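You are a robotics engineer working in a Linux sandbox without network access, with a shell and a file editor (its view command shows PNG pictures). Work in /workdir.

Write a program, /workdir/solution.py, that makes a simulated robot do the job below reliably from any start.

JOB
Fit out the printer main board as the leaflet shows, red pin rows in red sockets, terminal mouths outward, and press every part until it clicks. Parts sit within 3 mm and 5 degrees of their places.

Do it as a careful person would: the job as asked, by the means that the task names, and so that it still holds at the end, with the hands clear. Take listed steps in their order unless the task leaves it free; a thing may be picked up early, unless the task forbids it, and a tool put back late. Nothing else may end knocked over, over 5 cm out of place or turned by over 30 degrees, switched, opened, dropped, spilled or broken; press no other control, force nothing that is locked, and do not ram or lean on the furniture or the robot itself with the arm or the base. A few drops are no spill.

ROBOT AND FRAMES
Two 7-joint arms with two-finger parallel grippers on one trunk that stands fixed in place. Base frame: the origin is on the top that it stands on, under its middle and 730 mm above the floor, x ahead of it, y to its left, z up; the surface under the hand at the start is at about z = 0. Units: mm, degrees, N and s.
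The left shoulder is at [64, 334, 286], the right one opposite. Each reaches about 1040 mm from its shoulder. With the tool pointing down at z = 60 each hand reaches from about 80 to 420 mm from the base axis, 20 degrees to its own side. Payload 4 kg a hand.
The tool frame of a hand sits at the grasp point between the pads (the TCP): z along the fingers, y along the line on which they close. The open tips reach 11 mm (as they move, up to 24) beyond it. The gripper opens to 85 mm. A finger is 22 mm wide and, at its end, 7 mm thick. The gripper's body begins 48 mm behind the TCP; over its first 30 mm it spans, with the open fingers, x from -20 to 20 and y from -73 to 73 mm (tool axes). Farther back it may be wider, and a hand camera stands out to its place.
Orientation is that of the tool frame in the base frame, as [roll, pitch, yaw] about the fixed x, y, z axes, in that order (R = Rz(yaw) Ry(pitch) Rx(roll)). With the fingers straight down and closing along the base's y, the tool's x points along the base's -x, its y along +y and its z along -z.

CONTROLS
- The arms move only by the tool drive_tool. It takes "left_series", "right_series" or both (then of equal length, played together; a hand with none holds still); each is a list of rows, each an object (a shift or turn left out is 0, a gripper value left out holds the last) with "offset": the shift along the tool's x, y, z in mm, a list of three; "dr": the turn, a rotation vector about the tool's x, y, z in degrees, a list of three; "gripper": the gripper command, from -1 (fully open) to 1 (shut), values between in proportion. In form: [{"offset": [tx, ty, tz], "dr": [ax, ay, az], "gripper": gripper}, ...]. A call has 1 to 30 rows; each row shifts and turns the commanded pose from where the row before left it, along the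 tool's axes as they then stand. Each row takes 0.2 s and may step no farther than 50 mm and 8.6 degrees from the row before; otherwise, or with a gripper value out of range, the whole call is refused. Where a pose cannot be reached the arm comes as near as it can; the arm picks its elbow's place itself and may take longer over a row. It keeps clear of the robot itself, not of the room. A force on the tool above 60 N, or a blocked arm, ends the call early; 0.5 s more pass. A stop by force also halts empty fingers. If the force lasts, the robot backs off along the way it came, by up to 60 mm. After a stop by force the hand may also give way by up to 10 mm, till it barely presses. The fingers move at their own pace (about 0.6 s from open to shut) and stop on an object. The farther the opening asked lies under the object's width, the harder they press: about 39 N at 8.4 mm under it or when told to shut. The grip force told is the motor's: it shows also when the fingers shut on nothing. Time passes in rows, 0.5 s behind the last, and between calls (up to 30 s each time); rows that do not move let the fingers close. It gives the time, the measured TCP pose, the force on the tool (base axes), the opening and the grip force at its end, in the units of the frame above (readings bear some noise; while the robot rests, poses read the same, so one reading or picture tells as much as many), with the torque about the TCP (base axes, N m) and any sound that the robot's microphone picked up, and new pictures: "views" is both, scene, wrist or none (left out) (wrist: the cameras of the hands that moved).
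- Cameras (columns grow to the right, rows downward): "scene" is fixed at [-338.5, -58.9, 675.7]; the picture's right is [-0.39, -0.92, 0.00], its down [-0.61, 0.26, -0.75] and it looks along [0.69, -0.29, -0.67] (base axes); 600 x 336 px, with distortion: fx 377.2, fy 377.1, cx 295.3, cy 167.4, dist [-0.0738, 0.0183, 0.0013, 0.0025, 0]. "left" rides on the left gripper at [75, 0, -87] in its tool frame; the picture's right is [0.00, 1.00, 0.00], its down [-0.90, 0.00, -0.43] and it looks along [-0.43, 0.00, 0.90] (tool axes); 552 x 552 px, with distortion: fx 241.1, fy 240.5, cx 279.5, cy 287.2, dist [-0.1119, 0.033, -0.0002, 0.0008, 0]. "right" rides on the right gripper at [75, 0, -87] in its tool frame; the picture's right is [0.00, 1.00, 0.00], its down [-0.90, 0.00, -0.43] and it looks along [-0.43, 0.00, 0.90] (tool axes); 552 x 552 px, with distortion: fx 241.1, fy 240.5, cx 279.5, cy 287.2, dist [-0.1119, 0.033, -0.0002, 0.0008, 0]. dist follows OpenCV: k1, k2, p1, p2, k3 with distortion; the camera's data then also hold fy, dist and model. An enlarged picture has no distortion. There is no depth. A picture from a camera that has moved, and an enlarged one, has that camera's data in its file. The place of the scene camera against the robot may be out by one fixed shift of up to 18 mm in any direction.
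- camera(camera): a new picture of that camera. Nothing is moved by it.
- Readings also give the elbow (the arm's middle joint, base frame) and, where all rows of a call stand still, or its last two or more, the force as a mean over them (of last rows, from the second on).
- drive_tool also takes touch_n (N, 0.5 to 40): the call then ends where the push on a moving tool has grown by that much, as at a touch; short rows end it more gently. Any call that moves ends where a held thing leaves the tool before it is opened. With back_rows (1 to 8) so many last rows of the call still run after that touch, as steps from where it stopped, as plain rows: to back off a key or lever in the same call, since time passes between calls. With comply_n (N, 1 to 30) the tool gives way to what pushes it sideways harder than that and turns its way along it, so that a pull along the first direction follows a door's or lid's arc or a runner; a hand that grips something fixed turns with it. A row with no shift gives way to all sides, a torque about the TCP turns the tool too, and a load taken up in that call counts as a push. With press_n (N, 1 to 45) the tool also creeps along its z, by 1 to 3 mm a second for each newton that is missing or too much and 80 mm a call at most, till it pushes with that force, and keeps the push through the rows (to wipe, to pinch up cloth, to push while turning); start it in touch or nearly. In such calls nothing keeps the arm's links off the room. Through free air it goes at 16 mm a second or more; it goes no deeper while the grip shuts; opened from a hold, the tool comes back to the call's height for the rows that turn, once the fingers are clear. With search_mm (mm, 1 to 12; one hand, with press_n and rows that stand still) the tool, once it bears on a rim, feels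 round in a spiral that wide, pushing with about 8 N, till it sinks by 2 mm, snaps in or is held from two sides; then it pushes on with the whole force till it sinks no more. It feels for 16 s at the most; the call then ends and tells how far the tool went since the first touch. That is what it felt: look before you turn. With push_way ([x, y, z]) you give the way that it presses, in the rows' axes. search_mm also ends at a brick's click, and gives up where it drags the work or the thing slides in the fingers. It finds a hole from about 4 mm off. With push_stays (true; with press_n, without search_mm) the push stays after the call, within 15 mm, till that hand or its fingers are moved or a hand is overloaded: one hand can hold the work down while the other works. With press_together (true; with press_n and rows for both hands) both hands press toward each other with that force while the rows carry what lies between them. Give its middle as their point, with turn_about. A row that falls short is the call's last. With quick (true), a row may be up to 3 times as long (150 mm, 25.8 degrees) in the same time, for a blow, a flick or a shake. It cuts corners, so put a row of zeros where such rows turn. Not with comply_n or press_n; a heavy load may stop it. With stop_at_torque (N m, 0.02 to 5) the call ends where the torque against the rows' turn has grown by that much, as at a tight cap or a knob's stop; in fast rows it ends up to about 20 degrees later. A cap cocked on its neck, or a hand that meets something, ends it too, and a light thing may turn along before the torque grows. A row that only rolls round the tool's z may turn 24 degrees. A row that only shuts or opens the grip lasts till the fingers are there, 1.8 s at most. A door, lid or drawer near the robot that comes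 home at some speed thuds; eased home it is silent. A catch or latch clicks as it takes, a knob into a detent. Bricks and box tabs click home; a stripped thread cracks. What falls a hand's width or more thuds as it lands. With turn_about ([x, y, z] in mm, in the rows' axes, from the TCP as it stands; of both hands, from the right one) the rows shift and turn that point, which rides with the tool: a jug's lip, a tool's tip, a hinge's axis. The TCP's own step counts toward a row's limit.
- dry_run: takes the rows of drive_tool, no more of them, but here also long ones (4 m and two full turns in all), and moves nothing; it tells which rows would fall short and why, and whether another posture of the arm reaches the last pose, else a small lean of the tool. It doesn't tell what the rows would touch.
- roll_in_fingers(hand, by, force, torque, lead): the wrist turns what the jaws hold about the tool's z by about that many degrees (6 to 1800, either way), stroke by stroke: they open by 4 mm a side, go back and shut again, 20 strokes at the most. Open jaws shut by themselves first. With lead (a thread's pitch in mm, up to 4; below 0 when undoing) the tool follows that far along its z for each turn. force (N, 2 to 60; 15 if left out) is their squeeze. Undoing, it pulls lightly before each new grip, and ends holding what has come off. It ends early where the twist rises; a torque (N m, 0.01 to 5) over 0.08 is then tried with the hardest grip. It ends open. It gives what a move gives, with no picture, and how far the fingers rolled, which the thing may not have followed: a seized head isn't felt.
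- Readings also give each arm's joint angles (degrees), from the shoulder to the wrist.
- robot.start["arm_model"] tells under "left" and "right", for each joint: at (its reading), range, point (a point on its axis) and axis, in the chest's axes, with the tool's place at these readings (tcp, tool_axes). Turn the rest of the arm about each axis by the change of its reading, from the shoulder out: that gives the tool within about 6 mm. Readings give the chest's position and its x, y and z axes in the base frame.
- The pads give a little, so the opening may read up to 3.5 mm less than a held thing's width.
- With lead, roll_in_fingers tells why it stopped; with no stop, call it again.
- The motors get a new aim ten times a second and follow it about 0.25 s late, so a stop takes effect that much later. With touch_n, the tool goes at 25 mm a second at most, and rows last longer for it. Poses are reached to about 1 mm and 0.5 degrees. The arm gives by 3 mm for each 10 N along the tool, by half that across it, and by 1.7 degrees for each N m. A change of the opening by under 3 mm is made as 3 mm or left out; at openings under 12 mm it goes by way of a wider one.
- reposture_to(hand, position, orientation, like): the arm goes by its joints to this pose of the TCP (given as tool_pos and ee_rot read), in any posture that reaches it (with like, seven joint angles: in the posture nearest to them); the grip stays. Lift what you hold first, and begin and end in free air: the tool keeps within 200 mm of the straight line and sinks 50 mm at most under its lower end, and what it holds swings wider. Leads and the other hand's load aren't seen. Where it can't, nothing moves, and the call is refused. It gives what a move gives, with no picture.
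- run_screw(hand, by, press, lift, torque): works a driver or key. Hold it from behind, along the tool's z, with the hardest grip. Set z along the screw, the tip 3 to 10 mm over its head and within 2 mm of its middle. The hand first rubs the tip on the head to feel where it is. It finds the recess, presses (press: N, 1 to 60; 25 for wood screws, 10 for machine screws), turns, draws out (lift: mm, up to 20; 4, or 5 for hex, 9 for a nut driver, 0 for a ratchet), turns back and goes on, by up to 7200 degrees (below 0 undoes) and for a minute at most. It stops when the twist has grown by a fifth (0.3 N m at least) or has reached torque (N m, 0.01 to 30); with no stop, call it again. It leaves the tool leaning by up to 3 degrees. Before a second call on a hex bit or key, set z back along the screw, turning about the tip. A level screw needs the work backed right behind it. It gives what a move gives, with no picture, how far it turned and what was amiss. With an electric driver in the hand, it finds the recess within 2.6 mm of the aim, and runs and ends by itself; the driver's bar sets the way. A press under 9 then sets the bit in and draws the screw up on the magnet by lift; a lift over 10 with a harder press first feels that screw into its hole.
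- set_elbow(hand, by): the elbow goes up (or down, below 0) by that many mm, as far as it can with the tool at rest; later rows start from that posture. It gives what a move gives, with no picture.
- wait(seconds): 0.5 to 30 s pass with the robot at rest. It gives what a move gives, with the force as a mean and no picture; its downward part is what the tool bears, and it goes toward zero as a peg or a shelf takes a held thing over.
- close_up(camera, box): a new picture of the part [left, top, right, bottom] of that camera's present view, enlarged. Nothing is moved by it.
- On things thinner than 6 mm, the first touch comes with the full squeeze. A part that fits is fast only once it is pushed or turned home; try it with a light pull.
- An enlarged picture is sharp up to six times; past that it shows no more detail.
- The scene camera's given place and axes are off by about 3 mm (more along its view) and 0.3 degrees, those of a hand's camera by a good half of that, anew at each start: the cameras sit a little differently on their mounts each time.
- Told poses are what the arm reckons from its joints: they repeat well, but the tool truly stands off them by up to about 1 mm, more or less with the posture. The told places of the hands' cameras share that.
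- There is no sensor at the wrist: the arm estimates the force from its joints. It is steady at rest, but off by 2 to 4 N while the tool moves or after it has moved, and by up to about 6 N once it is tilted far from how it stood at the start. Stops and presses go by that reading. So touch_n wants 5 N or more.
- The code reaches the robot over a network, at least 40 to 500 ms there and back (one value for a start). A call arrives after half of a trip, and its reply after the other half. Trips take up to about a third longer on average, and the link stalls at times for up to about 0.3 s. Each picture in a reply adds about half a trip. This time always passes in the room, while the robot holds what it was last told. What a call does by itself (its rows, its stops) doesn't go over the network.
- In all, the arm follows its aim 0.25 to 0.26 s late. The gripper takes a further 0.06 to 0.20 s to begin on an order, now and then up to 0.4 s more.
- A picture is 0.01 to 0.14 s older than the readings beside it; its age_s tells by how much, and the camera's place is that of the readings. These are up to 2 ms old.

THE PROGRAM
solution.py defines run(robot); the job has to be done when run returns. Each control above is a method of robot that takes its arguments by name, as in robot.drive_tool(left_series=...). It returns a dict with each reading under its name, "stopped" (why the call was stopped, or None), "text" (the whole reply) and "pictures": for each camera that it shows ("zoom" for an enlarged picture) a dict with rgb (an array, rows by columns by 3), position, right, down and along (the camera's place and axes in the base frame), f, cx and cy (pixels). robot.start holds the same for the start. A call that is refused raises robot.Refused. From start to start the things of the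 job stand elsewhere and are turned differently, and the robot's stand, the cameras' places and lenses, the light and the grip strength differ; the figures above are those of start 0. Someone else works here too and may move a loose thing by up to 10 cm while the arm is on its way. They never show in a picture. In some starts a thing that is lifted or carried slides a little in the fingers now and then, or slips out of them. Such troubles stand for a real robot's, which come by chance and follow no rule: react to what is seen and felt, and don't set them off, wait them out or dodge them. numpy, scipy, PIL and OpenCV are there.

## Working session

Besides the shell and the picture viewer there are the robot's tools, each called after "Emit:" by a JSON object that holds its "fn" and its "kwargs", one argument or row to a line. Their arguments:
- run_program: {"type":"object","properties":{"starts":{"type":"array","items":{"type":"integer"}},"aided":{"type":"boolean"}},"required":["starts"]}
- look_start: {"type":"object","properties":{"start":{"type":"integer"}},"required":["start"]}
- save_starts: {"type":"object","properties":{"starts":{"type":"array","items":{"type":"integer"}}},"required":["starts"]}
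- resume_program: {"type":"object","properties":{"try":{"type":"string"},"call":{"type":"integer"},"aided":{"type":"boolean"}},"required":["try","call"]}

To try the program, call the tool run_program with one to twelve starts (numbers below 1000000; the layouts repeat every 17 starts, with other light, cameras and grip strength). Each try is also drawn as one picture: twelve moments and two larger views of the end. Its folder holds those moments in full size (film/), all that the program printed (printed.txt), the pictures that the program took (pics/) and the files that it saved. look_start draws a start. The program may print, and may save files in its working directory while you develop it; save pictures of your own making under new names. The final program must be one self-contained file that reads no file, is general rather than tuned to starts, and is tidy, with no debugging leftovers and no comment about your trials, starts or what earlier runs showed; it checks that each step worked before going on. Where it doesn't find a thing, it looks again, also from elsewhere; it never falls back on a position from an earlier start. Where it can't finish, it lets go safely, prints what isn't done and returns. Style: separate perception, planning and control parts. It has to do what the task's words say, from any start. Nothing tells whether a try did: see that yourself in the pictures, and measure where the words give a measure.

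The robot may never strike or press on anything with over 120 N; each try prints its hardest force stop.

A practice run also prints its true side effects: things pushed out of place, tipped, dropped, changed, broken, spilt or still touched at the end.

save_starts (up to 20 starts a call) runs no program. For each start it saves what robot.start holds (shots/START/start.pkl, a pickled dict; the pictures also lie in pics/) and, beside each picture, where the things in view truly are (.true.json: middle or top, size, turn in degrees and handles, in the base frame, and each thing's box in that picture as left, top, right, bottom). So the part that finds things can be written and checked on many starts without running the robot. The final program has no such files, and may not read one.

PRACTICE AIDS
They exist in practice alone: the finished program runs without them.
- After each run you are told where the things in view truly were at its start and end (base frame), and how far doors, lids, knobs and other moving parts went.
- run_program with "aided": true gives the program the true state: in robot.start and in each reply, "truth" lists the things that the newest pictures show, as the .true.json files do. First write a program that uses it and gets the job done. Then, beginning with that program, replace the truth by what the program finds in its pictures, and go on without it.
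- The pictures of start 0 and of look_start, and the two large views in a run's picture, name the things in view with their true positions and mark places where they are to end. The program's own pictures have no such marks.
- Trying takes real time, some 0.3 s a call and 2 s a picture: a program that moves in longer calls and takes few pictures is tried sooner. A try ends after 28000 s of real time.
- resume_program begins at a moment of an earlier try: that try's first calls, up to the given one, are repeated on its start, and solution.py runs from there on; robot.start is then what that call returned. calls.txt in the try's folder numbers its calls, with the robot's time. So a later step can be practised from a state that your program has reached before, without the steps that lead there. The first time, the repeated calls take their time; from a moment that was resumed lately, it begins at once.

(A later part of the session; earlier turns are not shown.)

View /workdir/dev/o.png

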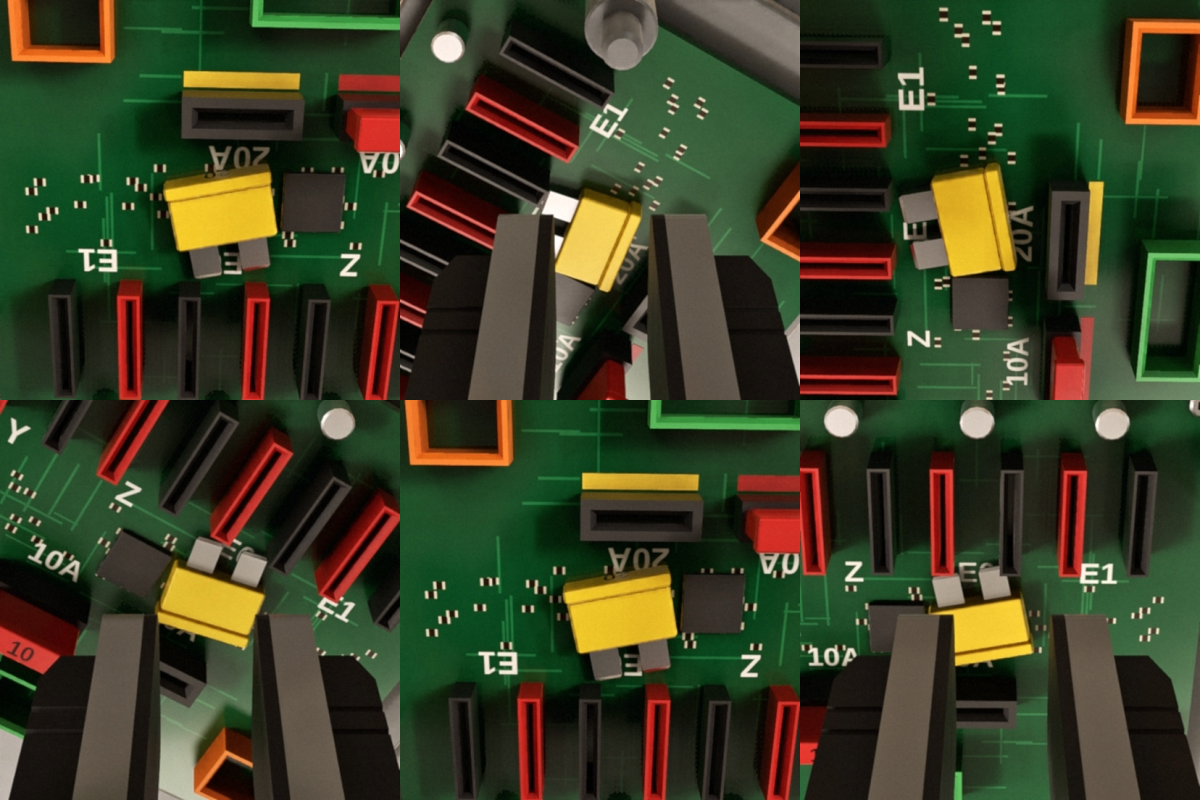

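```bash
cd /workdir; cat src/00_head.py src/25_fit.py
```

```text
"""Fit out the printer main board as its leaflet shows."""
import contextlib
import functools
import heapq
import itertools

import cv2
import numpy as np
from scipy.spatial.transform import Rotation

# ======================================================================
# Geometry
# ======================================================================

X, Y, Z = np.eye(3)


def unit(v):
    v = np.asarray(v, float)
    return v / np.maximum(np.linalg.norm(v, axis=-1, keepdims=True), 1e-12)


def turn(axis, degrees):
    """Rotation matrix about an axis."""
    return Rotation.from_rotvec(unit(axis) * np.radians(degrees)).as_matrix()


def turns(index, radians):
    """Stack of rotation matrices about one coordinate axis."""
    c, s = np.cos(radians), np.sin(radians)
    a, b = (index + 1) % 3, (index + 2) % 3
    R = np.zeros(np.shape(radians) + (3, 3))
    R[..., index, index] = 1
    R[..., a, a], R[..., a, b], R[..., b, a], R[..., b, b] = c, -s, s, c
    return R


def frame(R=None, p=(0, 0, 0)):
    """Homogeneous transform from a rotation and a place."""
    T = np.eye(4)
    if R is not None:
        T[:3, :3] = R
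    T[:3, 3] = p
    return T


def shift(x=0.0, y=0.0, z=0.0):
    return frame(p=(x, y, z))


def inverse(T):
    return frame(T[:3, :3].T, -T[:3, :3].T @ T[:3, 3])


def apply(T, points):
    return np.asarray(points, float) @ T[:3, :3].T + T[:3, 3]


def moved(T, by):
    """The pose T, shifted in the base frame."""
    return frame(T[:3, :3], T[:3, 3] + by)


def angle_between(Ta, Tb):
    c = (np.trace(Ta[:3, :3].T @ Tb[:3, :3]) - 1) / 2
    return float(np.degrees(np.arccos(np.clip(c, -1, 1))))


def distance_between(Ta, Tb):
    return float(np.linalg.norm(Ta[:3, 3] - Tb[:3, 3]))


def blend(Ta, Tb, share):
    """The pose a share of the way from Ta to Tb."""
    vec = Rotation.from_matrix(Ta[:3, :3].T @ Tb[:3, :3]).as_rotvec()
    R = Ta[:3, :3] @ Rotation.from_rotvec(vec * share).as_matrix()
    return frame(R, Ta[:3, 3] + (Tb[:3, 3] - Ta[:3, 3]) * share)


def aligning(a, b):
    """The least rotation that takes direction a to direction b."""
    a, b = unit(a), unit(b)
    axis = np.cross(a, b)
    if np.linalg.norm(axis) < 1e-9:
        if a @ b > 0:
            return np.eye(3)
        axis = np.cross(a, X if abs(a[0]) < 0.9 else Y)
    return turn(axis, np.degrees(np.arccos(np.clip(a @ b, -1, 1))))


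def pointing_down(yaw, lean=0.0):
    """Tool orientation: fingers down, camera toward the yaw, leaning about the closing line."""
    return turn(Z, yaw) @ turn(X, 180) @ turn(Y, lean)


# ======================================================================
# Perception: the pose of a known shape
# ======================================================================

WORTH = {BLACK: (1, 1.2), GREY: (0.1, 0.6), WHITE: (0.2, 1)}     # of a pixel that has, or lacks, such a common colour


def nudged(T, step, about):
    """The pose T, shifted by step[:3] and turned by the rotation vector step[3:] about a point."""
    R = Rotation.from_rotvec(step[3:]).as_matrix()
    return frame(R, step[:3] + about - R @ about) @ T


class Evidence:
    """For each pixel of a view near a place, how much it speaks for each colour of a shape."""

    def __init__(self, view, shape, place, others=Boxes()):
        self.view, self.shape = view, shape
        self.scale = float(view.scale(place))
        self.grain = max(1.0, self.scale * shape.radius / 50)
        self.corner = view.project(place) - 100 * self.grain
        grid = (self.corner + np.stack(np.meshgrid(np.arange(201), np.arange(201)), -1) * self.grain).astype(np.float32)
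        rgb = cv2.remap(cv2.GaussianBlur(view.smooth, (0, 0), self.grain / 3), grid, None, cv2.INTER_LINEAR)
        hidden = view.covered(view.fingers + others)
        known = cv2.remap((~hidden).astype(np.uint8), grid, None, cv2.INTER_NEAREST) > 0
        known[[0, -1]] = known[:, [0, -1]] = False
        self.weights = np.zeros((WHITE + 1, 201, 201), np.float32)
        self.likeness = np.zeros((WHITE + 1, 201, 201), np.float32)
        for colour in set(shape.colours):
            like = likeness(rgb, colour)
            for_it, against = WORTH.get(colour, (2, 2))
            self.likeness[colour] = np.where(known, like, np.nan)
            self.weights[colour] = known * (like * for_it - (1 - like) * against)

    def blurred(self, millimetres):
        sigma = millimetres * self.scale / self.grain
        return np.array([cv2.GaussianBlur(w, (0, 0), sigma) if w.any() else w for w in self.weights])

    def patch(self, colour, place, radius):
        """The pixel in the middle of a colour's patch of about a radius near a place, and the patch's area."""
        like, cells = np.nan_to_num(self.likeness[colour]), np.stack(np.meshgrid(np.arange(201), np.arange(201)), -1)
        middle, cell = (self.view.project(place) - self.corner) / self.grain, self.grain / self.scale
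        for _ in range(8):
            mass = like * (np.linalg.norm(cells - middle, axis=2) * cell < radius) + 1e-9
            middle = np.tensordot(mass, cells, 2) / mass.sum()
        return self.corner + middle * self.grain, mass.sum() * cell ** 2

    def showing(self, rotations, places):
        """How large each point of the shape's skin shows, for many rotations and places."""
        _, areas, _, shows = self.shape.skin
        toward = (unit(self.view.eye - places)[..., None, :] @ rotations)[:, 0].astype(np.float32)
        return np.maximum(toward @ areas.T.astype(np.float32), 0) * shows[np.argmax(toward @ DIRECTIONS.T, axis=1)]

    def scores(self, weights, rotations, places):
        """How well the shape explains the view, for many rotations and places of its middle."""
        points, _, colours, _ = self.shape.skin
        view, seen = self.view, self.showing(rotations, places)
        R = (view.pose[:3, :3].T @ rotations).astype(np.float32)
        middle = view.local(places).astype(np.float32)
        p = R @ (points - self.shape.middle).T.astype(np.float32) + middle[..., None]
        scale = np.float32(view.f) / np.maximum(p[:, 2], 10)
        u, v = (np.clip((p[:, i] * scale + np.float32(view.centre[i] - self.corner[i])) / np.float32(self.grain) + 0.5,
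                        0, 200).astype(np.int32) for i in (0, 1))
        return np.sum(weights.ravel()[(colours * 201 + v) * 201 + u] * seen * scale ** 2, axis=1) / self.scale ** 2

    def verdict(self, T, blockers):
        """The exact score of one pose, and the share of its visible surface that has the right colour."""
        cells = np.stack(np.meshgrid(np.arange(201), np.arange(201)), -1).reshape(-1, 2)
        pixels = self.corner + cells * self.grain
        near = np.linalg.norm(pixels - self.view.project(apply(T, self.shape.middle)), axis=1)
        some = near < self.shape.radius * self.scale * 1.1
        cells, rays = cells[some], self.view.rays(pixels[some])
        ranges, colours = self.shape.first_hits(apply(inverse(T), self.view.eye), rays @ T[:3, :3])
        hit = colours != OPEN
        if len(blockers):
            hit[hit] = blockers.entries(self.view.eye, rays[hit]).min(axis=1) > ranges[hit] - 0.8
        index = colours[hit], cells[hit, 1], cells[hit, 0]
        like = self.likeness[index]
        like = like[np.isfinite(like)]
        return self.weights[index].sum() * (self.grain / self.scale) ** 2, like.mean() if len(like) > 30 else np.nan


def centred_on(colour, shape, evidence, rotations, place):
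    """For each rotation, where the shape's middle is if its colour makes the patch that is seen near a place."""
    points, _, colours, _ = shape.skin
    own = points[colours == colour] - shape.middle
    radius = 1.1 * np.linalg.norm(own - own.mean(axis=0), axis=1).max()
    A, b = np.eye(3) * 0.01, np.tile(place * 0.01, (len(rotations), 1))
    for e in evidence:
        pixel, area = e.patch(colour, place, radius)
        if area > 6:
            seen = e.showing(rotations, place)[:, colours == colour] + 1e-6
            offsets = (rotations @ (seen @ own / seen.sum(axis=1, keepdims=True))[..., None])[..., 0]
            across = np.eye(3) - np.outer(*[e.view.rays(pixel)] * 2)
            A, b = A + across, b + (e.view.eye - offsets) @ across
    return b @ np.linalg.inv(A)


def scored(evidence, weights, R, p):
    """How well a shape explains all views, for many rotations and places of its middle."""
    return np.concatenate([sum(e.scores(w, R[i:i + 600], p[i:i + 600]) for e, w in zip(evidence, weights))
                           for i in range(0, len(R), 600)])


def distinct(kind, R, p, score, count, degrees):
    """The best of some rotations and places that differ from each other."""
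    kept, left = [], np.argsort(-score)
    while len(kept) < count and len(left):
        kept.append(left[0])
        nearness = np.einsum("nij,kij->nk", R[left], R[left[0]] @ np.array(kind.alike)).max(axis=1)
        apart = np.linalg.norm(p[left] - p[left[0]], axis=1) > kind.shape.radius / 3
        left = left[(nearness < 1 + 2 * np.cos(np.radians(degrees))) | apart]
    return R[kept], p[kept], score[kept]


def placed(kind, evidence, rotations, place):
    """Some rotations, each with the places of the middle that the kind's colours suggest, and their scores."""
    R = np.tile(rotations, (len(kind.marks), 1, 1))
    p = np.concatenate([centred_on(colour, kind.shape, evidence, rotations, place) for colour in kind.marks])
    return R, p, scored(evidence, [e.blurred(kind.shape.radius / 10) for e in evidence], R, p)


def resting_poses(kind, evidence, place):
    """The few poses of a thing that lies on one of its sides which explain the views' colours best."""
    rotations = np.concatenate([UPRIGHT @ aligning(rest, Z) for rest in kind.rests])
    R, p, _ = distinct(kind, *placed(kind, evidence, rotations, place), 10, 25)
    return [frame(r, middle - r @ kind.shape.middle) for r, middle in zip(R, p)]


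def rough_poses(kind, evidence, place):
    """The few poses of a thing that lies in any way which explain the views' colours best."""
    random, shape = np.random.default_rng(2), kind.shape
    size, slack = shape.radius, 0.9 + shape.radius / 22
    R, p, score = placed(kind, evidence, kind.ways, place)
    for count, apart, blur, rounds in ((48, 17, size / 14, ((slack, 7), (slack / 2, 7), (slack / 3, 5))),
                                       (14, 20, size / 30, ((0.8, 5), (0.5, 4), (0.4, 3), (0.3, 2), (0.2, 1.5)))):
        R, p, score = distinct(kind, R, p, score, count, apart)
        weights, tries, rows = [e.blurred(blur) for e in evidence], 40, np.arange(len(R))
        for step, degrees in rounds:
            shifts = random.normal(0, step, (len(R), tries, 3))
            spins = random.normal(0, np.radians(degrees), (len(R), tries, 3))
            shifts[:, 0] = spins[:, 0] = 0

            def varied(shifts, spins):
                turned = Rotation.from_rotvec(spins.reshape(-1, 3)).as_matrix().reshape(len(R), -1, 3, 3) @ R[:, None]
                places = p[:, None] + shifts
                scores = scored(evidence, weights, turned.reshape(-1, 3, 3), places.reshape(-1, 3))
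                return turned, places, scores.reshape(len(R), -1)

            order = np.argsort(-varied(shifts, spins)[2], axis=1)
            picks = [[a[rows[:, None], order[:, :n]].mean(axis=1) for n in (1, 3, 8)] for a in (shifts, spins)]
            turned, places, scores = varied(*(np.stack(pick, axis=1) for pick in picks))
            best = scores.argmax(axis=1)
            R, p, score = turned[rows, best], places[rows, best], scores[rows, best]
    R, p, score = distinct(kind, R, p, score, 5, 15)
    return [frame(r, middle - r @ shape.middle) for r, middle in zip(R, p)]


class Outline:
    """The edges of a shape that should show in a view, and where they are found."""

    def __init__(self, shape, T, view, reach, blockers):
        eye = apply(inverse(T), view.eye)
        points = apply(T, shape.edge_points)
        pixels = view.project(points)
        along = (view.project(points + 0.1 * shape.edge_ways @ T[:3, :3].T) - pixels) * 10
        sight = shape.edge_probes - eye
        distance = np.linalg.norm(sight, axis=1)
        i = np.nonzero(view.inside(pixels, 6) & (np.linalg.norm(along, axis=1) > 0.25 * view.scale(points)))[0]
        i = i[shape.first_hits(eye, unit(sight[i]))[0] > distance[i]]
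        if len(blockers):
            i = i[blockers.entries(view.eye, unit(points[i] - view.eye)).min(axis=1) > distance[i] - 0.8]
        self.expected, self.view = len(i), view
        self.points, self.weights = np.zeros((0, 3)), np.zeros(0)
        if not len(i):
            return
        pixels, along = pixels[i], unit(along[i])
        across = along[:, ::-1] * (1, -1)
        sides = [shape.first_hits(eye, view.rays(pixels + way * across) @ T[:3, :3])[1] for way in (-1.5, 1.5)]
        weights = np.where(sides[0] == sides[1], 0.3, 1.0)
        weights *= np.where((sides[0] == GOLD) | (sides[1] == GOLD), 0.2 if reach < 1 else 0.01, 1)
        offsets, quality = self.search(view.smooth, pixels, along, across, sides, weights,
                                       max(reach * float(np.median(view.scale(points[i]))), 1.5))
        self.expected = weights.sum()
        found = quality > 0
        self.points, self.across = shape.edge_points[i[found]], across[found]
        self.pixels, self.weights = (pixels + offsets[:, None] * across)[found], (weights * quality)[found]

    @staticmethod
    def search(picture, pixels, along, across, sides, weights, reach):
        """For each edge point, the offset of the step in colour that fits it best, and how well."""
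        steps = np.arange(-np.ceil(reach) - 2.5, np.ceil(reach) + 2.6, 0.5)
        line = pixels[:, None] + steps[:, None] * across[:, None]
        profile = sum(cv2.remap(picture, (line + k * along[:, None]).astype(np.float32), None, cv2.INTER_LINEAR,
                                borderMode=cv2.BORDER_REPLICATE) for k in (-1.5, 0, 1.5)) / 3
        root = np.sqrt(profile + 0.05)
        slope = np.linalg.norm(root[:, 4:] - root[:, :-4], axis=2)[:, 1:-1]
        middle = slope[:, 1:-1]
        quality = (middle >= slope[:, 2:]) * (middle > slope[:, :-2]) * ramp(middle, 0.055, 0.07)
        ends = profile[:, :-8], profile[:, 8:]
        for own, other, here, there in ((*sides, *ends), (*sides[::-1], *ends[::-1])):
            for colour in set(own) - {OPEN}:
                rows = own == colour
                doubt = 0.1 if colour in HUES and colour != GREEN else 0.4
                quality[rows] *= doubt + (1 - doubt) * likeness(here[rows], colour)
                rows &= (other != colour) & (colour in HUES)
                if rows.any():
                    quality[rows] *= 1 - 0.7 * likeness(there[rows], colour)
        worth, steps = quality * np.sqrt(middle), steps[4:-4]
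        shifts = np.array(list(itertools.product(np.linspace(-reach, reach, 13), repeat=2)))
        near = np.max(worth[:, None] * np.exp(-((steps - steps[:, None]) / max(reach / 4, 0.7)) ** 2), axis=2)
        columns = np.clip(np.round((across @ shifts.T - steps[0]) * 2), 0, len(steps) - 1).astype(int)
        votes = weights @ np.take_along_axis(near, columns, axis=1)
        common = across @ shifts[np.argmax(votes * np.exp(-np.sum(shifts ** 2, axis=1) / (3 * reach) ** 2))]
        best = np.argmax(worth * np.exp(-((steps - common[:, None]) / max(reach * 0.7, 1.5)) ** 2), axis=1)
        rows = np.arange(len(best))
        a, b, c = (slope[rows, best + k] for k in range(3))
        return steps[best] + np.clip(0.25 * (a - c) / np.minimum(a - 2 * b + c, -1e-9), -0.3, 0.3), quality[rows, best]

    def misfit(self, T):
        """The points at a pose, their misses in mm, and the ways in which these grow."""
        view, points = self.view, apply(T, self.points)
        local = view.local(points)
        misses = np.sum((view.project(points) - self.pixels) * self.across, axis=1) * local[:, 2] / view.f
        depthwise = -np.sum(self.across * local[:, :2], axis=1) / local[:, 2]
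        return points, misses, np.column_stack([self.across, depthwise]) @ view.pose[:3, :3].T

    def equations(self, T, about, tolerance):
        """Normal equations for a small step of the pose about a point."""
        if len(self.points) < 4:
            return np.zeros((6, 6)), np.zeros(6)
        points, misses, ways = self.misfit(T)
        blur = np.hypot(0.05, 0.4 / np.median(self.view.scale(points)))
        weights = self.weights / (1 + (misses / max(tolerance, blur)) ** 2) ** 2
        weights *= min(1.0, 20 / weights.sum()) / blur ** 2
        J = np.hstack([ways, np.cross(points - about, ways)])
        return J.T @ (J * weights[:, None]), -J.T @ (misses * weights)

    def support(self, T):
        """The share of the expected edges that is found in place."""
        if len(self.points) < 4:
            return 0.0
        points, misses, _ = self.misfit(T)
        limit = np.hypot(0.2, 1.2 / self.view.scale(points))
        return float(np.sum(self.weights / (1 + (misses / limit) ** 4)) / self.expected)


def weight_of(millimetres, degrees):
    """The 6 x 6 weight of a step of a pose that is known to so much along and about each axis."""
    return np.diag(np.concatenate([np.broadcast_to(millimetres, 3), np.radians(np.broadcast_to(degrees, 3))]) ** -2.0)


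def step_between(Ta, Tb, point):
    """The step from one pose to another about a point that rides with them."""
    return np.concatenate([apply(Tb, point) - apply(Ta, point),
                           Rotation.from_matrix(Tb[:3, :3] @ Ta[:3, :3].T).as_rotvec()])


def view_weight(view, place, radius, astray):
    """How far one view can be trusted at best: its place may be astray, and a thing's size tells little of its range."""
    spread = np.linalg.inv(weight_of(astray, np.hypot(0.12, 6 / radius)))
    spread[:3, :3] += np.outer(*[(place - view.eye) * 0.2 / radius] * 2)
    return np.linalg.inv(spread)


class Fit:
    """A pose fitted to the edges in some views, with its weight and the share of the edges that agree.

    Each view may see the thing a small step off the common pose. A prior is a pose with the weight of a step
    away from it.
    """

    def __init__(self, shape, T, views, reaches=(1.2, 0.7, 0.4), blockers=Boxes(), prior=None):
        about = apply(T, shape.middle)
        trusts = [view_weight(view, about, shape.radius, 0.2 if len(views) == 1 else 0.5) for view in views]
        asides, seeming = np.zeros((len(views), 6)), [T] * len(views)
        for reach in reaches:
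            outlines = [Outline(shape, own, view, reach, view.fingers + blockers) for view, own in zip(views, seeming)]
            for tolerance in (reach, reach / 2, reach / 3):
                H, g = map(np.array, zip(*(outline.equations(own, about, tolerance) for outline, own in zip(outlines, seeming))))
                g = g[..., None] + H @ asides[..., None]
                loose = np.linalg.inv(H + trusts)
                self.weight = A = np.sum(H - H @ loose @ H, axis=0)
                b = np.sum(g - H @ loose @ g, axis=0)[:, 0]
                if prior is not None:
                    A, b = A + prior[1], b + prior[1] @ step_between(T, prior[0], shape.middle)
                step = np.linalg.solve(A + weight_of(4 * reach, np.degrees(4 * reach / shape.radius)), b)
                T, asides = nudged(T, step, about), (loose @ (g - H @ step[:, None]))[..., 0]
                about = apply(T, shape.middle)
                seeming = [nudged(T, aside, about) for aside in asides]
        expected = [outline.expected for outline in outlines]
        found = [outline.support(own) for outline, own in zip(outlines, seeming)]
        self.pose, self.support = T, float(np.dot(found, expected) / max(sum(expected), 8))


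def mount_error(shape, views, fits):
    """How a hand's camera sits off its told place, from the poses that one thing seems to have in its views."""
    seeming = [view.told @ inverse(view.pose) @ fit.pose for view, fit in zip(views, fits)]
    middle = apply(seeming[0], shape.middle)
    A, b = np.zeros((12, 12)), np.zeros(12)
    A[:6, :6], A[6:, 6:] = weight_of(50, 20), weight_of(1.7, 0.2)
    for view, fit, T in zip(views, fits, seeming):
        R, weight = view.pose[:3, :3], fit.weight * ramp(fit.support, 0.25, 0.15)
        J = np.hstack([np.eye(6), -np.block([[R, np.cross(R.T, middle - view.eye).T], [np.zeros((3, 3)), R]])])
        A, b = A + J.T @ weight @ J, b + J.T @ weight @ step_between(seeming[0], T, shape.middle)
    return nudged(np.eye(4), np.linalg.solve(A, b)[6:], np.zeros(3))
```

```bash
cd /workdir; cat src/27_find.py src/30_world.py
```

```text
class Sighting:
    """A thing of a kind at a fitted pose, judged by its colours and its edges."""

    def __init__(self, kind, fit, evidence, blockers=Boxes()):
        self.kind, self.pose, self.support = kind, fit.pose, fit.support
        scores, shares = np.array([e.verdict(fit.pose, blockers) for e in evidence]).T
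        self.score = scores.sum()
        self.match = float(np.mean(shares[np.isfinite(shares)])) if np.isfinite(shares).any() else 0.0
        self.merit = max(self.score, 1) * fit.support ** 1.5
        self.clear = True           # whether it stands out from its twins

    @property
    def credible(self):
        return self.match > 0.6 and self.support > 0.38

    @property
    def sure(self):
        return self.match > 0.65 and self.support > 0.56

    @property
    def as_expected(self):
        """Less proof is needed for a thing that is where it should be."""
        return self.support > 0.18 and self.match > 0.2 and self.match + self.support > 0.68


def recognise(kind, views, place, others=Boxes()):
    """The best sighting of a kind of thing near a place; other things are neither it nor see-through."""
    shape = kind.shape
    evidence = [Evidence(view, shape, place, others.grown(0.5)) for view in views]
    reaches = (min(shape.radius / 5, 5), min(shape.radius / 7, 3), 1.5, 1, 0.6, 0.4)

    def sighted(T):
        return Sighting(kind, Fit(shape, T, views, reaches, others), evidence)

    def best_of(poses, *earlier):
        return max([*map(sighted, poses), *earlier], key=lambda sighting: sighting.merit)

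    best = best_of(rough_poses(kind, evidence, place))
    if best.match > 0.55 and not best.sure:
        best = best_of(resting_poses(kind, evidence, place), best)
    for degrees in (25, 15):
        if best.match > 0.55 and best.support > 0.25 and not best.sure:
            middle = apply(best.pose, shape.middle)
            best = best_of([nudged(best.pose, np.append(np.zeros(3), np.radians(degrees) * axis), middle)
                            for axis in spread_directions(10)], best)
    for twin in kind.twins:
        pair = sorted([best, sighted(best.pose @ twin)], key=lambda sighting: -sighting.merit)
        if np.allclose(twin[:3, 2], Z):
            pair.sort(key=lambda sighting: -sighting.score)
            pair[0].clear = pair[0].score - pair[1].score > 20
        best = pair[0]
    return best


def track(kind, T, view, axes, sway, others, steps=None):
    """A thing as one view shows it near the pose T, from which it may have slid and turned in a plane.

    The plane's normal is the last of the axes. The sway is how far the thing is commonly off along each of them, by
    how many degrees it tips out of the plane, and by how many it turns in it. The more it is to have moved, the
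    more proof that takes. A thing that cannot slide about is looked for only at some steps along the axes.
    """
    shape, middle = kind.shape, apply(T, kind.shape.middle)
    evidence = Evidence(view, shape, middle)

    def sighted(start, millimetres, degrees):
        both = np.kron(np.eye(2), axes)
        prior = T, both @ weight_of(millimetres, (sway[3], sway[3], degrees)) @ both.T
        return Sighting(kind, Fit(shape, start, [view], (2.2, 1.3, 0.7, 0.4), others, prior), [evidence], others)

    def searched(degrees, spins):
        slides = np.array(list(itertools.product(*[np.linspace(-1, 1, 13)] * 2, spins)))
        R = Rotation.from_rotvec(np.outer(slides[:, 2] * min(9 / shape.radius, 0.6), axes[:, 2])).as_matrix()
        places = middle + 9 * slides[:, :2] @ axes[:, :2].T
        scores = scored([evidence], [evidence.blurred(0.9)], R @ T[:3, :3], places)
        i = np.argmax(scores - 0.1 * np.abs(scores.max()) * np.sum(slides ** 2, axis=1))
        return sighted(frame(R[i]) @ moved(T, places[i] @ R[i] - middle), (4, 4, sway[2]), degrees)

    if steps is not None:
        return max((sighted(moved(T, axes @ step), sway[:3], sway[4]) for step in steps),
                   key=lambda sighting: sighting.support * sighting.match)
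    near = sighted(T, sway[:3], sway[4])
    still = np.linalg.norm(apply(near.pose, shape.middle) - middle) < 1.2
    if still and near.sure:
        return near
    doubt = 1.5 if still else 1.0
    options = [(near, 1), (searched(sway[4], [0]), doubt), (searched(20, np.linspace(-1, 1, 11)), 1.4 * doubt)]
    return max((option for option in options if option[0] is near or option[0].credible),
               key=lambda option: option[0].merit / option[1])[0]


def find_shifted(kind, T, views, riders):
    """A large flat thing, with some boxes that ride on it, which has slid and turned a little from the pose T."""
    shape, grid = kind.shape, np.array(list(itertools.product(np.linspace(-1, 1, 13), repeat=3)))
    evidence = [Evidence(view, shape, apply(T, shape.middle)) for view in views]
    for reach, degrees in ((36, 24), (7, 5)):
        R, places = turns(2, np.radians(degrees * grid[:, 2])) @ T[:3, :3], apply(T, shape.middle) + reach * grid * (1, 1, 0)
        i = np.argmax(scored(evidence, [e.blurred(reach / 7) for e in evidence], R, places))
        T = frame(R[i], places[i] - R[i] @ shape.middle)
    return Sighting(kind, Fit(shape, T, views, (3, 2, 1, 0.6, 0.4), riders.at(T)), evidence, riders.at(T))


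def lined_up(shape, T, view, reach, others=Boxes()):
    """The pose T, shifted across a view to where the shape's colours fit best."""
    middle = apply(T, shape.middle)
    evidence = Evidence(view, shape, middle, others)
    steps = np.linspace(-reach, reach, 21)
    shifts = np.array(list(itertools.product(steps, steps))) @ aligning(Z, middle - view.eye)[:, :2].T
    scores = evidence.scores(evidence.blurred(reach / 8), np.tile(T[:3, :3], (len(shifts), 1, 1)), middle + shifts)
    return moved(T, shifts[np.argmax(scores)])


def calibrate(views, T):
    """From views of the main board by one hand, that camera's mount error and the board's pose."""
    shape, error = BOARD.shape, np.eye(4)
    for reach in (8, 3):
        fits = [Fit(shape, lined_up(shape, T, view, reach), [view], (3, 2, 1, 0.6, 0.4),
                    prior=(T, weight_of(5, (1, 1, 2)))) for view in views]
        error = mount_error(shape, views, fits)
        for view in views:
            view.correct(error)
        joint = Fit(shape, T, views, (3, 1.5, 0.8, 0.4))
        T = joint.pose
    return error, joint


# ======================================================================
# Perception: the bench as a whole
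# ======================================================================

def find_work_board(views):
    """The pose whose outline follows the work board's wooden rim best, and the share of it that does."""
    length, width, height = WORK_BOARD_SIZE
    u, v = np.meshgrid(np.arange(-80, 800.0), np.arange(-300, 330.0))
    total, count = np.zeros(u.shape, np.float32), np.zeros(u.shape, np.float32)
    for view in views:
        red, green, blue = np.moveaxis(view.smooth, -1, 0)
        warmth = (red - blue) / (red + green + blue + 0.1)
        warmth = np.maximum(warmth, np.median(warmth[green > 0.5]) - 0.01)
        rim = np.minimum(cv2.morphologyEx(warmth, cv2.MORPH_TOPHAT, np.ones((11, 11))) / 0.04, 1)
        values, shown = view.sample(rim, on_bench(u, v, height - 1))
        shown &= ~view.sample(view.covered(view.arms), on_bench(u, v, height))[0]
        total, count = total + values * shown, count + shown
    rim = total / np.maximum(count, 1)
    along, across = np.linspace(-0.5, 0.5, 60) * length, np.linspace(-0.5, 0.5, 40) * width
    outline = np.array([(x, side * width / 2) for x in along for side in (-1, 1)]
                       + [(side * length / 2, y) for y in across for side in (-1, 1)])
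    best = np.array([350, 10, 0.0])
    for blur, reach, degrees in ((2.5, np.arange(-120, 121, 4), np.arange(-20, 20.1, 1)),
                                 (1.2, np.arange(-5, 5.1, 0.5), np.arange(-1, 1.01, 0.1))):
        picture, found = cv2.GaussianBlur(rim, (0, 0), blur), []
        middles = best[:2] + np.array(list(itertools.product(reach, reach)))
        for yaw in best[2] + degrees:
            cells = middles[:, None] + outline @ turn(Z, yaw)[:2, :2].T - (u[0, 0], v[0, 0])
            votes = cv2.remap(picture, cells.astype(np.float32), None, cv2.INTER_LINEAR).mean(axis=1)
            found.append((votes.max(), *middles[votes.argmax()], yaw))
        share, *best = max(found)
        best = np.array(best)
    return BENCH @ frame(turn(Z, best[2]), (*best[:2], 0)), share


def find_leaflet(views):
    """The middle of the leaflet's foot as a pose, and how well two views agree on it.

    They agree on the sheet's sloping plane, and its two lowest drawings lie evenly about its middle.
    """
    width, height = LEAFLET_SIZE
    slope = turn(X, -LEAFLET_LEAN) @ Z

    def details(blur):
        found = []
        for view in views:
            grey, known = view.smooth.mean(axis=2), ~view.covered(view.arms.grown(3))
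            detail = cv2.GaussianBlur(grey, (0, 0), blur) - cv2.GaussianBlur(grey, (0, 0), 3 * blur)
            found.append(np.tanh(detail / 0.03) * known)
        return found

    def agreement(pictures, T, xs, step):
        points = apply(T, xs[:, None, None] * X + np.arange(15, height, step)[:, None] * slope)
        return np.prod([np.multiply(*view.sample(picture, points)) for view, picture in zip(views, pictures)], axis=0)

    best = (150.0, 0.0)
    for blur, step, shifts, degrees in ((4, 12, np.arange(-130, 151, 6), np.arange(-36, 37, 2)),
                                        (1.5, 6, np.arange(-8, 8.1, 1), np.arange(-2, 2.1, 0.25))):
        pictures, xs = details(blur), np.arange(-260, 261, step)
        best = max(itertools.product(best[0] + shifts, best[1] + degrees),
                   key=lambda at: agreement(pictures, BENCH @ frame(turn(Z, at[1]), (380, at[0], 0)), xs, step).sum())
    T, xs = BENCH @ frame(turn(Z, best[1]), (380, best[0], 0)), np.arange(-450, 451, 2)
    foot_row = agreement(pictures, T, xs, 2)[:, :36].mean(axis=1)
    drawings = np.exp(-((np.abs(xs) - width / 4) / 50) ** 4)
    fits = np.convolve(foot_row, drawings / drawings.sum(), "same")
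    return T @ shift(xs[fits.argmax()]), fits.max()


def along_foot(T, views):
    """The leaflet's pose T, moved onto the line where its white margin meets the bench."""
    whiteness = [np.where(view.covered(view.arms.grown(3)), np.nan, view.smooth.min(axis=2)) for view in views]
    line = np.linspace(-0.48, 0.48, 100)[:, None] * LEAFLET_SIZE[0] * X + Z

    def contrast(pose):
        steps = []
        for view, picture in zip(views, whiteness):
            (before, behind), shown = view.sample(picture, apply(pose, line + [[-1.5 * Y], [1.5 * Y]]))
            steps.append((behind - before)[shown.all(axis=0)])
        return np.nansum(np.clip(np.concatenate(steps), 0, 0.3))

    return max((T @ frame(turn(Z, degrees), back * Y) for degrees in np.arange(-6, 6.1, 0.3) for back in range(-8, 17)), key=contrast)


def leaflet_boxes(T):
    width, height = LEAFLET_SIZE
    sheet = Boxes.spanning([(-width / 2 - 8, width / 2 + 8, -2.5, 40, -2, height + 5)])
    return (sheet.at(frame(turn(X, -LEAFLET_LEAN))) + Boxes.spanning([(-width / 2 - 12, width / 2 + 12, 130, 200, 0, 220)])).at(T)


class Lead:
    """A patch of colour that no known thing accounts for."""

    def __init__(self, colour, place, area, purity):
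        self.colour, self.place, self.area = colour, place, area
        self.strength = area * purity


LEAST_AREA = {NAVY: 25, RED: 14, YELLOW: 40, LIME: 50, ORANGE: 50, BLACK: 450}


def find_leads(view, known, colour):
    """The patches of a colour in a view that lie on the bench and outside the known boxes."""
    like, chroma, leads = likeness(view.smooth, colour), np.ptp(view.smooth, axis=2), []
    if colour == NAVY:
        like = np.maximum(like, likeness(view.smooth, BLUE))
    mask = ((like > 0.6) & ~view.covered(view.arms + known)).astype(np.uint8)
    if colour in (BLACK, LIME):
        mask = cv2.morphologyEx(mask, cv2.MORPH_OPEN, np.ones((5, 5)))
    count, labels, sizes, centres = cv2.connectedComponentsWithStats(mask)
    purity = np.maximum(0.12 - chroma, 0) if colour == BLACK else chroma
    purities = np.bincount(labels.ravel(), purity.ravel() ** 2, count) / np.maximum(sizes[:, cv2.CC_STAT_AREA], 1)
    for pixels, centre, purity in zip(sizes[1:, cv2.CC_STAT_AREA], centres[1:], purities[1:]):
        place = view.on_level(centre, 16)
        area = pixels / view.scale(place) ** 2
        u, v, _ = apply(inverse(BENCH), place)
        if area > LEAST_AREA[colour] and -150 < u < 780 and -330 < v < WALL_CLEAR_TO:
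            leads.append(Lead(colour, place, area, purity))
    return leads


def densest_place(red):
    """The middle of the densest group of red patches, which the main board's sockets make."""
    if not red:
        return None
    places, areas = np.array([lead.place for lead in red]), np.array([lead.area for lead in red])
    near = np.linalg.norm(places[:, None] - places, axis=2) < 65
    group = near[np.argmax(near @ areas)]
    return np.average(places[group], axis=0, weights=areas[group])




# ======================================================================
# Perception: what is known of the bench
# ======================================================================

LOOSE_THINGS_TOP = 36.0


class Thing:
    """A thing of a known kind at a known pose."""

    def __init__(self, kind, pose):
        self.kind, self.pose = kind, pose
        self.seat = None            # the seat that it has been put into

    @property
    def middle(self):
        return apply(self.pose, self.kind.shape.middle)

    @property
    def solid(self):
        return self.kind.solid.at(self.pose)


class World:
    """The things found so far, and the room that is kept clear of for want of a closer look."""

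    def __init__(self):
        self.room = cell_boxes() + Boxes.spanning([(-2000, 2000, -2000, 2000, -50, 0)])
        self.unexplored = Boxes.spanning([(-900, 900, -900, 900, 0, 100), (220, 900, -900, 900, 0, SURVEY_HEIGHT - 50)])
        self.leaflet = Boxes()
        self.things = []

    def all(self, kind):
        return [thing for thing in self.things if thing.kind is kind]

    def the(self, kind):
        return next(iter(self.all(kind)), None)

    def loose(self, *kinds):
        """The parts that are still to be fitted, or those of some kinds."""
        return [thing for thing in self.things if thing.kind in (kinds or KIT) and not thing.seat]

    @contextlib.contextmanager
    def supposing(self, part, pose):
        """For planning ahead: as if a part lay elsewhere."""
        real, part.pose = part.pose, pose
        yield
        part.pose = real

    def standing_in(self, seat, highest):
        """A loose part that is at its place in a seat and no higher above it than given, with its pose on the carrier."""
        for part, place in itertools.product(self.loose(seat.kind), seat.poses):
            aside, height = misplacement(seat.kind, inverse(self.the(seat.carrier).pose @ place) @ part.pose)
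            if aside < 2.5 and -2.5 < height < highest:
                return part, place
        return None

    def note_home(self, seat, part, place):
        part.pose, part.seat = self.the(seat.carrier).pose @ place, seat

    def missing(self):
        return {kind for kind in KIT if len(self.all(kind)) < KIT.count(kind)}

    def put(self, thing, pose):
        """Note where a thing is; what is seated on it goes along."""
        for rider in self.things:
            if rider.seat and rider.seat.carrier is thing.kind:
                self.put(rider, pose @ inverse(thing.pose) @ rider.pose)
        thing.pose = pose
        if thing not in self.things:
            self.things.append(thing)

    def solids(self, *without):
        return sum((thing.solid for thing in self.things if thing not in without), Boxes())

    def lookalikes(self, colours):
        """The known things, but of the large ones, on which a part may have fallen, only the pieces of some colours."""
        large = [thing for thing in self.things if thing.kind in (BOARD, BRIDGE)]
        return sum((thing.kind.shape.boxes[np.isin(thing.kind.shape.colours, colours)].at(thing.pose) for thing in large),
                   self.solids(self.the(WORK_BOARD), *large))

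    def margin(self, thing):
        """What is added to a thing for all that is not known exactly; none can be spared between the two fuses."""
        if thing.seat and thing.kind is RED_FUSE and self.loose(YELLOW_FUSE):
            return -SIDE_GAP - 0.5, -1.0, -1.5
        return (1.5, 1.5, 0) if thing.kind is WORK_BOARD else 0.8

    def obstacles(self, *without):
        return sum((thing.solid.grown(self.margin(thing)) for thing in self.things if thing not in without), self.room + self.leaflet)

    def level_under(self, points):
        """The height of the bench, or of the work board on it, under each point."""
        local = apply(inverse(self.the(WORK_BOARD).pose), points)
        return WORK_BOARD_SIZE[2] * np.all(np.abs(local[..., :2]) < np.array(WORK_BOARD_SIZE[:2]) / 2, axis=-1)

    def fallen(self, kind, T):
        """The pose in which a part comes to lie that is let go of at the pose T."""
        flat = laid_flat(kind, T)
        corners = kind.shape.boxes.at(flat).corners()
        return moved(flat, (self.level_under(corners.mean(axis=0)) - corners[:, 2].min()) * Z)

    def settled(self, kind, T):
        """A seen pose, laid exactly on one of the kind's sides and on a level of the bench if it nearly is."""
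        flat = laid_flat(kind, T)
        if np.radians(angle_between(flat, T)) * kind.shape.radius > 1.6:
            return T
        lowest = kind.shape.boxes.at(flat).corners()[:, 2].min()
        level = min((0, WORK_BOARD_SIZE[2]), key=lambda z: abs(z - lowest))
        return moved(flat, (level - lowest) * Z) if abs(level - lowest) < 3 else flat

    def settle(self):
        for part in self.loose():
            part.pose = self.settled(part.kind, part.pose)


def misplacement(kind, T):
    """For a part at the pose T in its seat's frame: how far its lower corners are beside their places, and its height."""
    corners = np.array(list(itertools.product((-1, 1), (-1, 1), [0]))) * kind.shape.high
    return np.linalg.norm((apply(T, corners) - corners)[:, :2], axis=1).max(), T[2, 3]


def laid_flat(kind, T):
    """A pose, tipped about the thing's middle onto the nearest of its sides."""
    middle = apply(T, kind.shape.middle)
    up = max((T[:3, :3] @ rest for rest in kind.rests), key=lambda way: way[2])
    return shift(*middle) @ frame(aligning(up, Z)) @ shift(*-middle) @ T
```

```bash
cd /workdir; cat src/70_scout.py src/90_job.py; cat dev/go.py
```

```text
# ======================================================================
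# Control: looking for things
# ======================================================================

BENCH_PLACES = [on_bench(u, v, 15) for v, way in ((120, 1), (-110, -1)) for u in range(110, 700, 170)[::way]]


class Scout:
    """Takes the cameras round and keeps the world up to date."""

    def __init__(self, crew):
        self.crew, self.world = crew, crew.world
        self.astray = []            # things that are not where they were last seen

    def from_station(self, hand, station, targets, radius):
        arm = self.crew.arms[hand]
        T = frame(pointing_down(225), on_bench(*station, SURVEY_HEIGHT + 10))
        postures, _ = arm.reach.postures(T, self.crew.obstacles(arm) + self.world.unexplored, arm.posture)
        if not len(postures):
            raise Setback("there is no posture for a view from above")
        self.crew.travel(arm, postures[0])
        return [self.crew.picture(arm, on_bench(*target), radius) for target in targets]

    def overview(self, aside):
        """Pictures of the whole bench from above, in which the leaflet and the work board are found."""
        views = self.from_station("right", aside + (540, -10), [(540, -40, 10), (330, -40, 10)], 220)
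        pair = [self.from_station("left", aside + station, [(380, 220, 100)], 290)[0] for station in ((360, 100), (250, 70))]
        views += self.from_station("left", aside + (190, -10), [(150, -40, 10), (380, -40, 10)], 220)
        if not self.world.the(WORK_BOARD):
            leaflet, agreement = find_leaflet(pair)
            work_board, share = find_work_board(views)
            if agreement < 0.3 or share < 0.2:
                raise Setback("the leaflet or the work board does not show")
            self.world.leaflet = leaflet_boxes(along_foot(leaflet, views + pair))
            self.world.things.append(Thing(WORK_BOARD, work_board))
        return views

    def leads(self, views, colour, closely=False):
        """Patches of a colour that nothing known accounts for; those on top of the large things count only if asked."""
        things = (self.world.lookalikes([colour, GREEN] if colour == LIME else [colour]) if closely
                  else self.world.solids(self.world.the(WORK_BOARD)))
        return [lead for view in views for lead in find_leads(view, cell_boxes() + self.world.leaflet + things.grown(3), colour)]

    def calibrate(self, arm, place):
        """Find the main board near a place, and from it how the arm's camera sits on its mount."""
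        views, board, arm.mount_error = [], self.world.the(BOARD), np.eye(4)
        for distance, slant in ((220, 25), (260, 35), (190, 40), (220, 10), (200, 30), (240, 20)):
            views.append(self.crew.look(place, 95, distance, views, [arm], slant))
            if len(views) >= 4:
                error, fit = calibrate(views, (board or recognise(BOARD, views, place)).pose)
                if fit.support > 0.28:
                    arm.mount_error = error
                    self.world.put(board or Thing(BOARD, fit.pose), self.world.settled(BOARD, fit.pose))
                    return
        raise Setback("the main board is not where it seemed to be")

    def begin(self, aside):
        """Get to know the bench and both cameras, and find the parts; the first views are taken aside by so much."""
        views = self.overview(np.array(aside))
        place = densest_place(self.leads(views, RED))
        if place is None:
            raise Setback("the main board does not show")
        self.world.unexplored = Boxes.spanning([(-900, 900, -900, 900, 0, 75)])
        self.calibrate(self.crew.arms["left"], place)
        self.world.unexplored = Boxes.spanning([(-900, 900, -900, 900, 0, LOOSE_THINGS_TOP)])
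        self.calibrate(self.crew.arms["right"], self.world.the(BOARD).middle - 10 * Z)
        self.follow_leads(views)

    def examine(self, place, kinds, closely=False):
        """Look at a place from several sides, and note the part of one of these kinds that is there, if any."""
        views, large = [], BRIDGE in kinds
        others = (self.world.lookalikes([mark for kind in kinds for mark in kind.marks]) if closely
                  else self.world.solids(self.world.the(WORK_BOARD)))
        while len(views) < 4:
            try:
                views.append(self.crew.look(place, 105 if large else 38, 220 if large else 165, views))
            except Setback:
                break
            if len(views) < 2:
                continue
            best = max((recognise(kind, views, place, others) for kind in kinds), key=lambda sighting: sighting.merit)
            if best.credible and (len(views) == 4 or best.clear and (best.sure or len(views) == 3)):
                self.world.put(Thing(best.kind, best.pose), self.world.settled(best.kind, best.pose))
                return True
            if best.match < 0.45 or best.support < 0.07 * len(views):
                break
            place = apply(best.pose, best.kind.shape.middle)
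        return False

    def follow_leads(self, views, closely=False, in_vain=()):
        """Examine what shows in some views until no part is missing; gives the leads that came to nothing."""
        def kinds_for(lead):
            return [kind for kind in CUES[lead.colour]
                    if kind in self.world.missing() and (kind is BRIDGE) == (lead.colour == ORANGE and lead.area > 900)]

        in_vain, most = list(in_vain), len(in_vain) + 3 * len(views)
        while self.world.missing() and len(in_vain) < most:
            tries = {colour: sum(old.colour == colour for old in in_vain) for colour in CUES if self.world.missing() & set(CUES[colour])}
            leads = (lead for colour in sorted(tries, key=tries.get)
                     for lead in sorted(self.leads(views, colour, closely), key=lambda lead: -lead.strength)
                     if kinds_for(lead) and all(old.colour != colour or np.linalg.norm(old.place - lead.place) > 12 for old in in_vain))
            lead = next(leads, None)
            if lead is None:
                break
            if not self.examine(lead.place, kinds_for(lead), closely):
                in_vain.append(lead)
        return in_vain

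    def search(self, kind, places, slant):
        """Look over one place after another until no part of a kind is missing."""
        in_vain = []
        for place in places:
            if kind in self.world.missing():
                with contextlib.suppress(Setback):
                    in_vain = self.follow_leads([self.crew.look(place, 160, 280, slant=slant)], True, in_vain)

    def find_part(self, part):
        """Look for a part where it went astray, and around there."""
        place = np.append(part.middle[:2], min(part.middle[2], 30))
        self.search(part.kind, [place], 10)
        if part.kind in self.world.missing():
            self.examine(place, [part.kind], True)
        self.search(part.kind, sorted(BENCH_PLACES, key=lambda other: np.linalg.norm(other - place))[:4], 15)

    def find_board(self):
        """Find the main board anew, with all that is fitted on it."""
        board, views = self.world.the(BOARD), []
        for distance in (230, 270, 210):
            views.append(self.crew.look(board.middle, 130, distance, views))
        riders = sum((thing.solid for thing in self.world.things if thing.seat), Boxes())
        seen = find_shifted(BOARD, board.pose, views, riders.at(inverse(board.pose)))
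        if not seen.as_expected:
            seen = recognise(BOARD, views, board.middle)
        if not seen.as_expected:
            raise Setback("the main board does not show", board)
        self.world.put(board, self.world.settled(BOARD, seen.pose))

    def note_astray(self, things):
        for thing in dict.fromkeys(things):
            if thing in self.world.loose():
                self.world.things.remove(thing)
            self.astray.append(thing)

    def provide(self, kind):
        """Find again what has gone astray, and see that a loose part of a kind is known."""
        while self.astray:
            thing = self.astray.pop(0)
            if thing not in self.world.things:
                self.find_part(thing)
            else:
                self.find_board()
        for slant in (10, 35):
            if not self.world.loose(kind):
                self.search(kind, BENCH_PLACES, slant)
        if not self.world.loose(kind):
            raise Setback(f"no {kind.name} shows")


# ======================================================================
# Control: the job
# ======================================================================

MOST_TRANSFERS, MOST_SETBACKS = 16, 8       # for one seat


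class Fitter:
    """Goes through the leaflet's steps, and makes up for setbacks."""

    def __init__(self, robot):
        self.world = World()
        self.crew = Crew(robot, self.world)
        self.scout, self.handler = Scout(self.crew), Handler(self.crew)

    def is_filled(self, seat):
        return any(thing.seat is seat for thing in self.world.things)

    def fill(self, seat):
        """Bring a part into a seat, by as many transfers as that takes."""
        failures, setbacks, presses, snaps = [], 0, 0, self.crew.link.snaps
        for _ in range(MOST_TRANSFERS):
            transfer = None
            try:
                self.scout.provide(seat.kind)
                home, begun = (self.world.standing_in(seat, highest) for highest in (2.5, seat.depth))
                if home and self.crew.link.snaps > snaps:
                    self.world.note_home(seat, *home)
                elif begun and presses < 2:
                    presses += 1
                    self.handler.drive_home(seat, *begun, snaps)
                else:
                    self.world.settle()
                    transfer = Planner(self.crew, seat, failures).next_transfer()
                    if not transfer:
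                        raise Setback(f"there is no way to take the {seat.kind.name}", *self.world.loose(seat.kind))
                    self.handler.carry_out(transfer, regrip=setbacks < 3)
            except Setback as setback:
                print(f"Setback: {setback}.")
                self.scout.note_astray(setback.astray)
                failures, setbacks = failures + [transfer] * bool(transfer), setbacks + 1
            if self.is_filled(seat) or setbacks == MOST_SETBACKS:
                return

    def survey(self):
        for arm in self.crew.arms.values():
            self.crew.rise(arm)
        for aside in ((0, 0), (-20, 20), (-30, -10)):
            try:
                self.scout.begin(aside)
                return True
            except Setback as setback:
                print(f"Setback: {setback}.")
        return False

    def fit_out(self):
        """Fill the seats in the leaflet's order, as far as that can be done."""
        for seat in STEPS if self.survey() else ():
            self.fill(seat)
            if not self.is_filled(seat):
                return

    def finish(self):
        """Let go of anything that is still held, take the hands away and say what isn't done."""
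        for arm in self.crew.arms.values():
            if arm.held:
                self.handler.leave(arm)
            with contextlib.suppress(Setback):
                self.crew.park(arm)
        left_out = [seat.kind.name for seat in STEPS if not self.is_filled(seat)]
        print(f"Not fitted: {', '.join(left_out)}." if left_out else "All parts are fitted.")


def run(robot):
    fitter = Fitter(robot)
    try:
        fitter.fit_out()
    finally:
        fitter.finish()
"""dev runner: the real program with logging"""
import sys; sys.path.insert(0,'/workdir/dev')
from log import *
from t_plan import desc
import copy,traceback
def which(robot):
    for n in range(17):
        s=pickle.load(open(f'/workdir/shots/{n}/start.pkl','rb'))
        if np.allclose(s['left_tool_pos'],robot.start['left_tool_pos'],atol=0.3) and np.allclose(s['right_tool_pos'],robot.start['right_tool_pos'],atol=0.3): return n
def slim(v):
    v=copy.copy(v); v.__dict__.pop('smooth',None); v.rgb=cv2.imencode('.jpg',v.rgb,[1,97])[1]; return v
def go(robot,plans={},go_on=True,limit=5400):
    f=Fitter(robot); s=which(robot); c=f.crew; steps=STEPS
    if s in plans:
        w,c=restore(robot,s); f.world,f.crew=w,c; f.scout,f.handler=Scout(c),Handler(c); steps=[STEPS[i] for i in plans[s]]
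        f.survey=lambda:[c.rise(a) for a in c.arms.values()]
    tr=Trace(c); tr.limit=limit; tap=Tap(c.link); keep=open('keep.pkl','wb')
    def dump(*x): pickle.dump((tr.n,)+x,keep); keep.flush()
    track0,rec0,mis0,next0,fill0,init0=lib.track,lib.recognise,lib.misplacement,Planner.next_transfer,f.fill,Setback.__init__
    def track(kind,T,view,axes,sway,others,steps=None):
        r=track0(kind,T,view,axes,sway,others,steps); dump('track',kind.name,T,slim(view),axes,sway,others,r.pose,r.match,r.support)
        tr.say('track',kind.name,'m %.2f s %.2f'%(r.match,r.support),'' if r.as_expected else 'FAIL','step',pose6(inverse(T)@r.pose),tap.err(kind,r.pose)+' pre '+tap.err(kind,T)[4:]); return r
    def rec(kind,views,place,others=Boxes()):
        r=rec0(kind,views,place,others); dump('rec',kind.name,place,[slim(v) for v in views],others,r.pose,r.match,r.support)
        tr.say('rec',kind.name,len(views),bench(place),'m %.2f s %.2f'%(r.match,r.support),r.clear,tap.err(kind,r.pose)); return r
    def mis(kind,T):
        r=mis0(kind,T)
        if r[0]<15 and abs(r[1])<30: tr.say('rel',pose6(T),'aside %.2f'%r[0])
        return r
    def nxt(p):
        t0=time.process_time(); t=next0(p); tr.say('PLAN',p.seat.kind.name,t and t.part.kind.name,t and desc(t),t and bench(t.part.middle),'%.0fs'%(time.process_time()-t0))
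        dump('plan',STEPS.index(p.seat),[(x.kind.name,x.pose,x.seat and STEPS.index(x.seat)) for x in f.world.things],f.world.leaflet); return t
    def init(e,m,*a): init0(e,m,*a); tr.say('SETBACK',m)
    lib.track,lib.recognise,lib.misplacement,Planner.next_transfer,Setback.__init__=track,rec,mis,nxt,init
    try:
        if f.survey():
            for seat in steps:
                if seat.carrier is BRIDGE and not f.is_filled(STEPS[-2]): break
                f.fill(seat); tr.say('SEAT',seat.kind.name,f.is_filled(seat))
                if not f.is_filled(seat) and not go_on: break
    except Exception: tr.say(traceback.format_exc()); print(traceback.format_exc()[-600:])
    finally: f.finish()
    print('layout',s,'calls',tr.n,'t %.0f cpu %.0f real %.0f'%(c.link.readings['t'],time.process_time(),time.time()-tr.t0))
```

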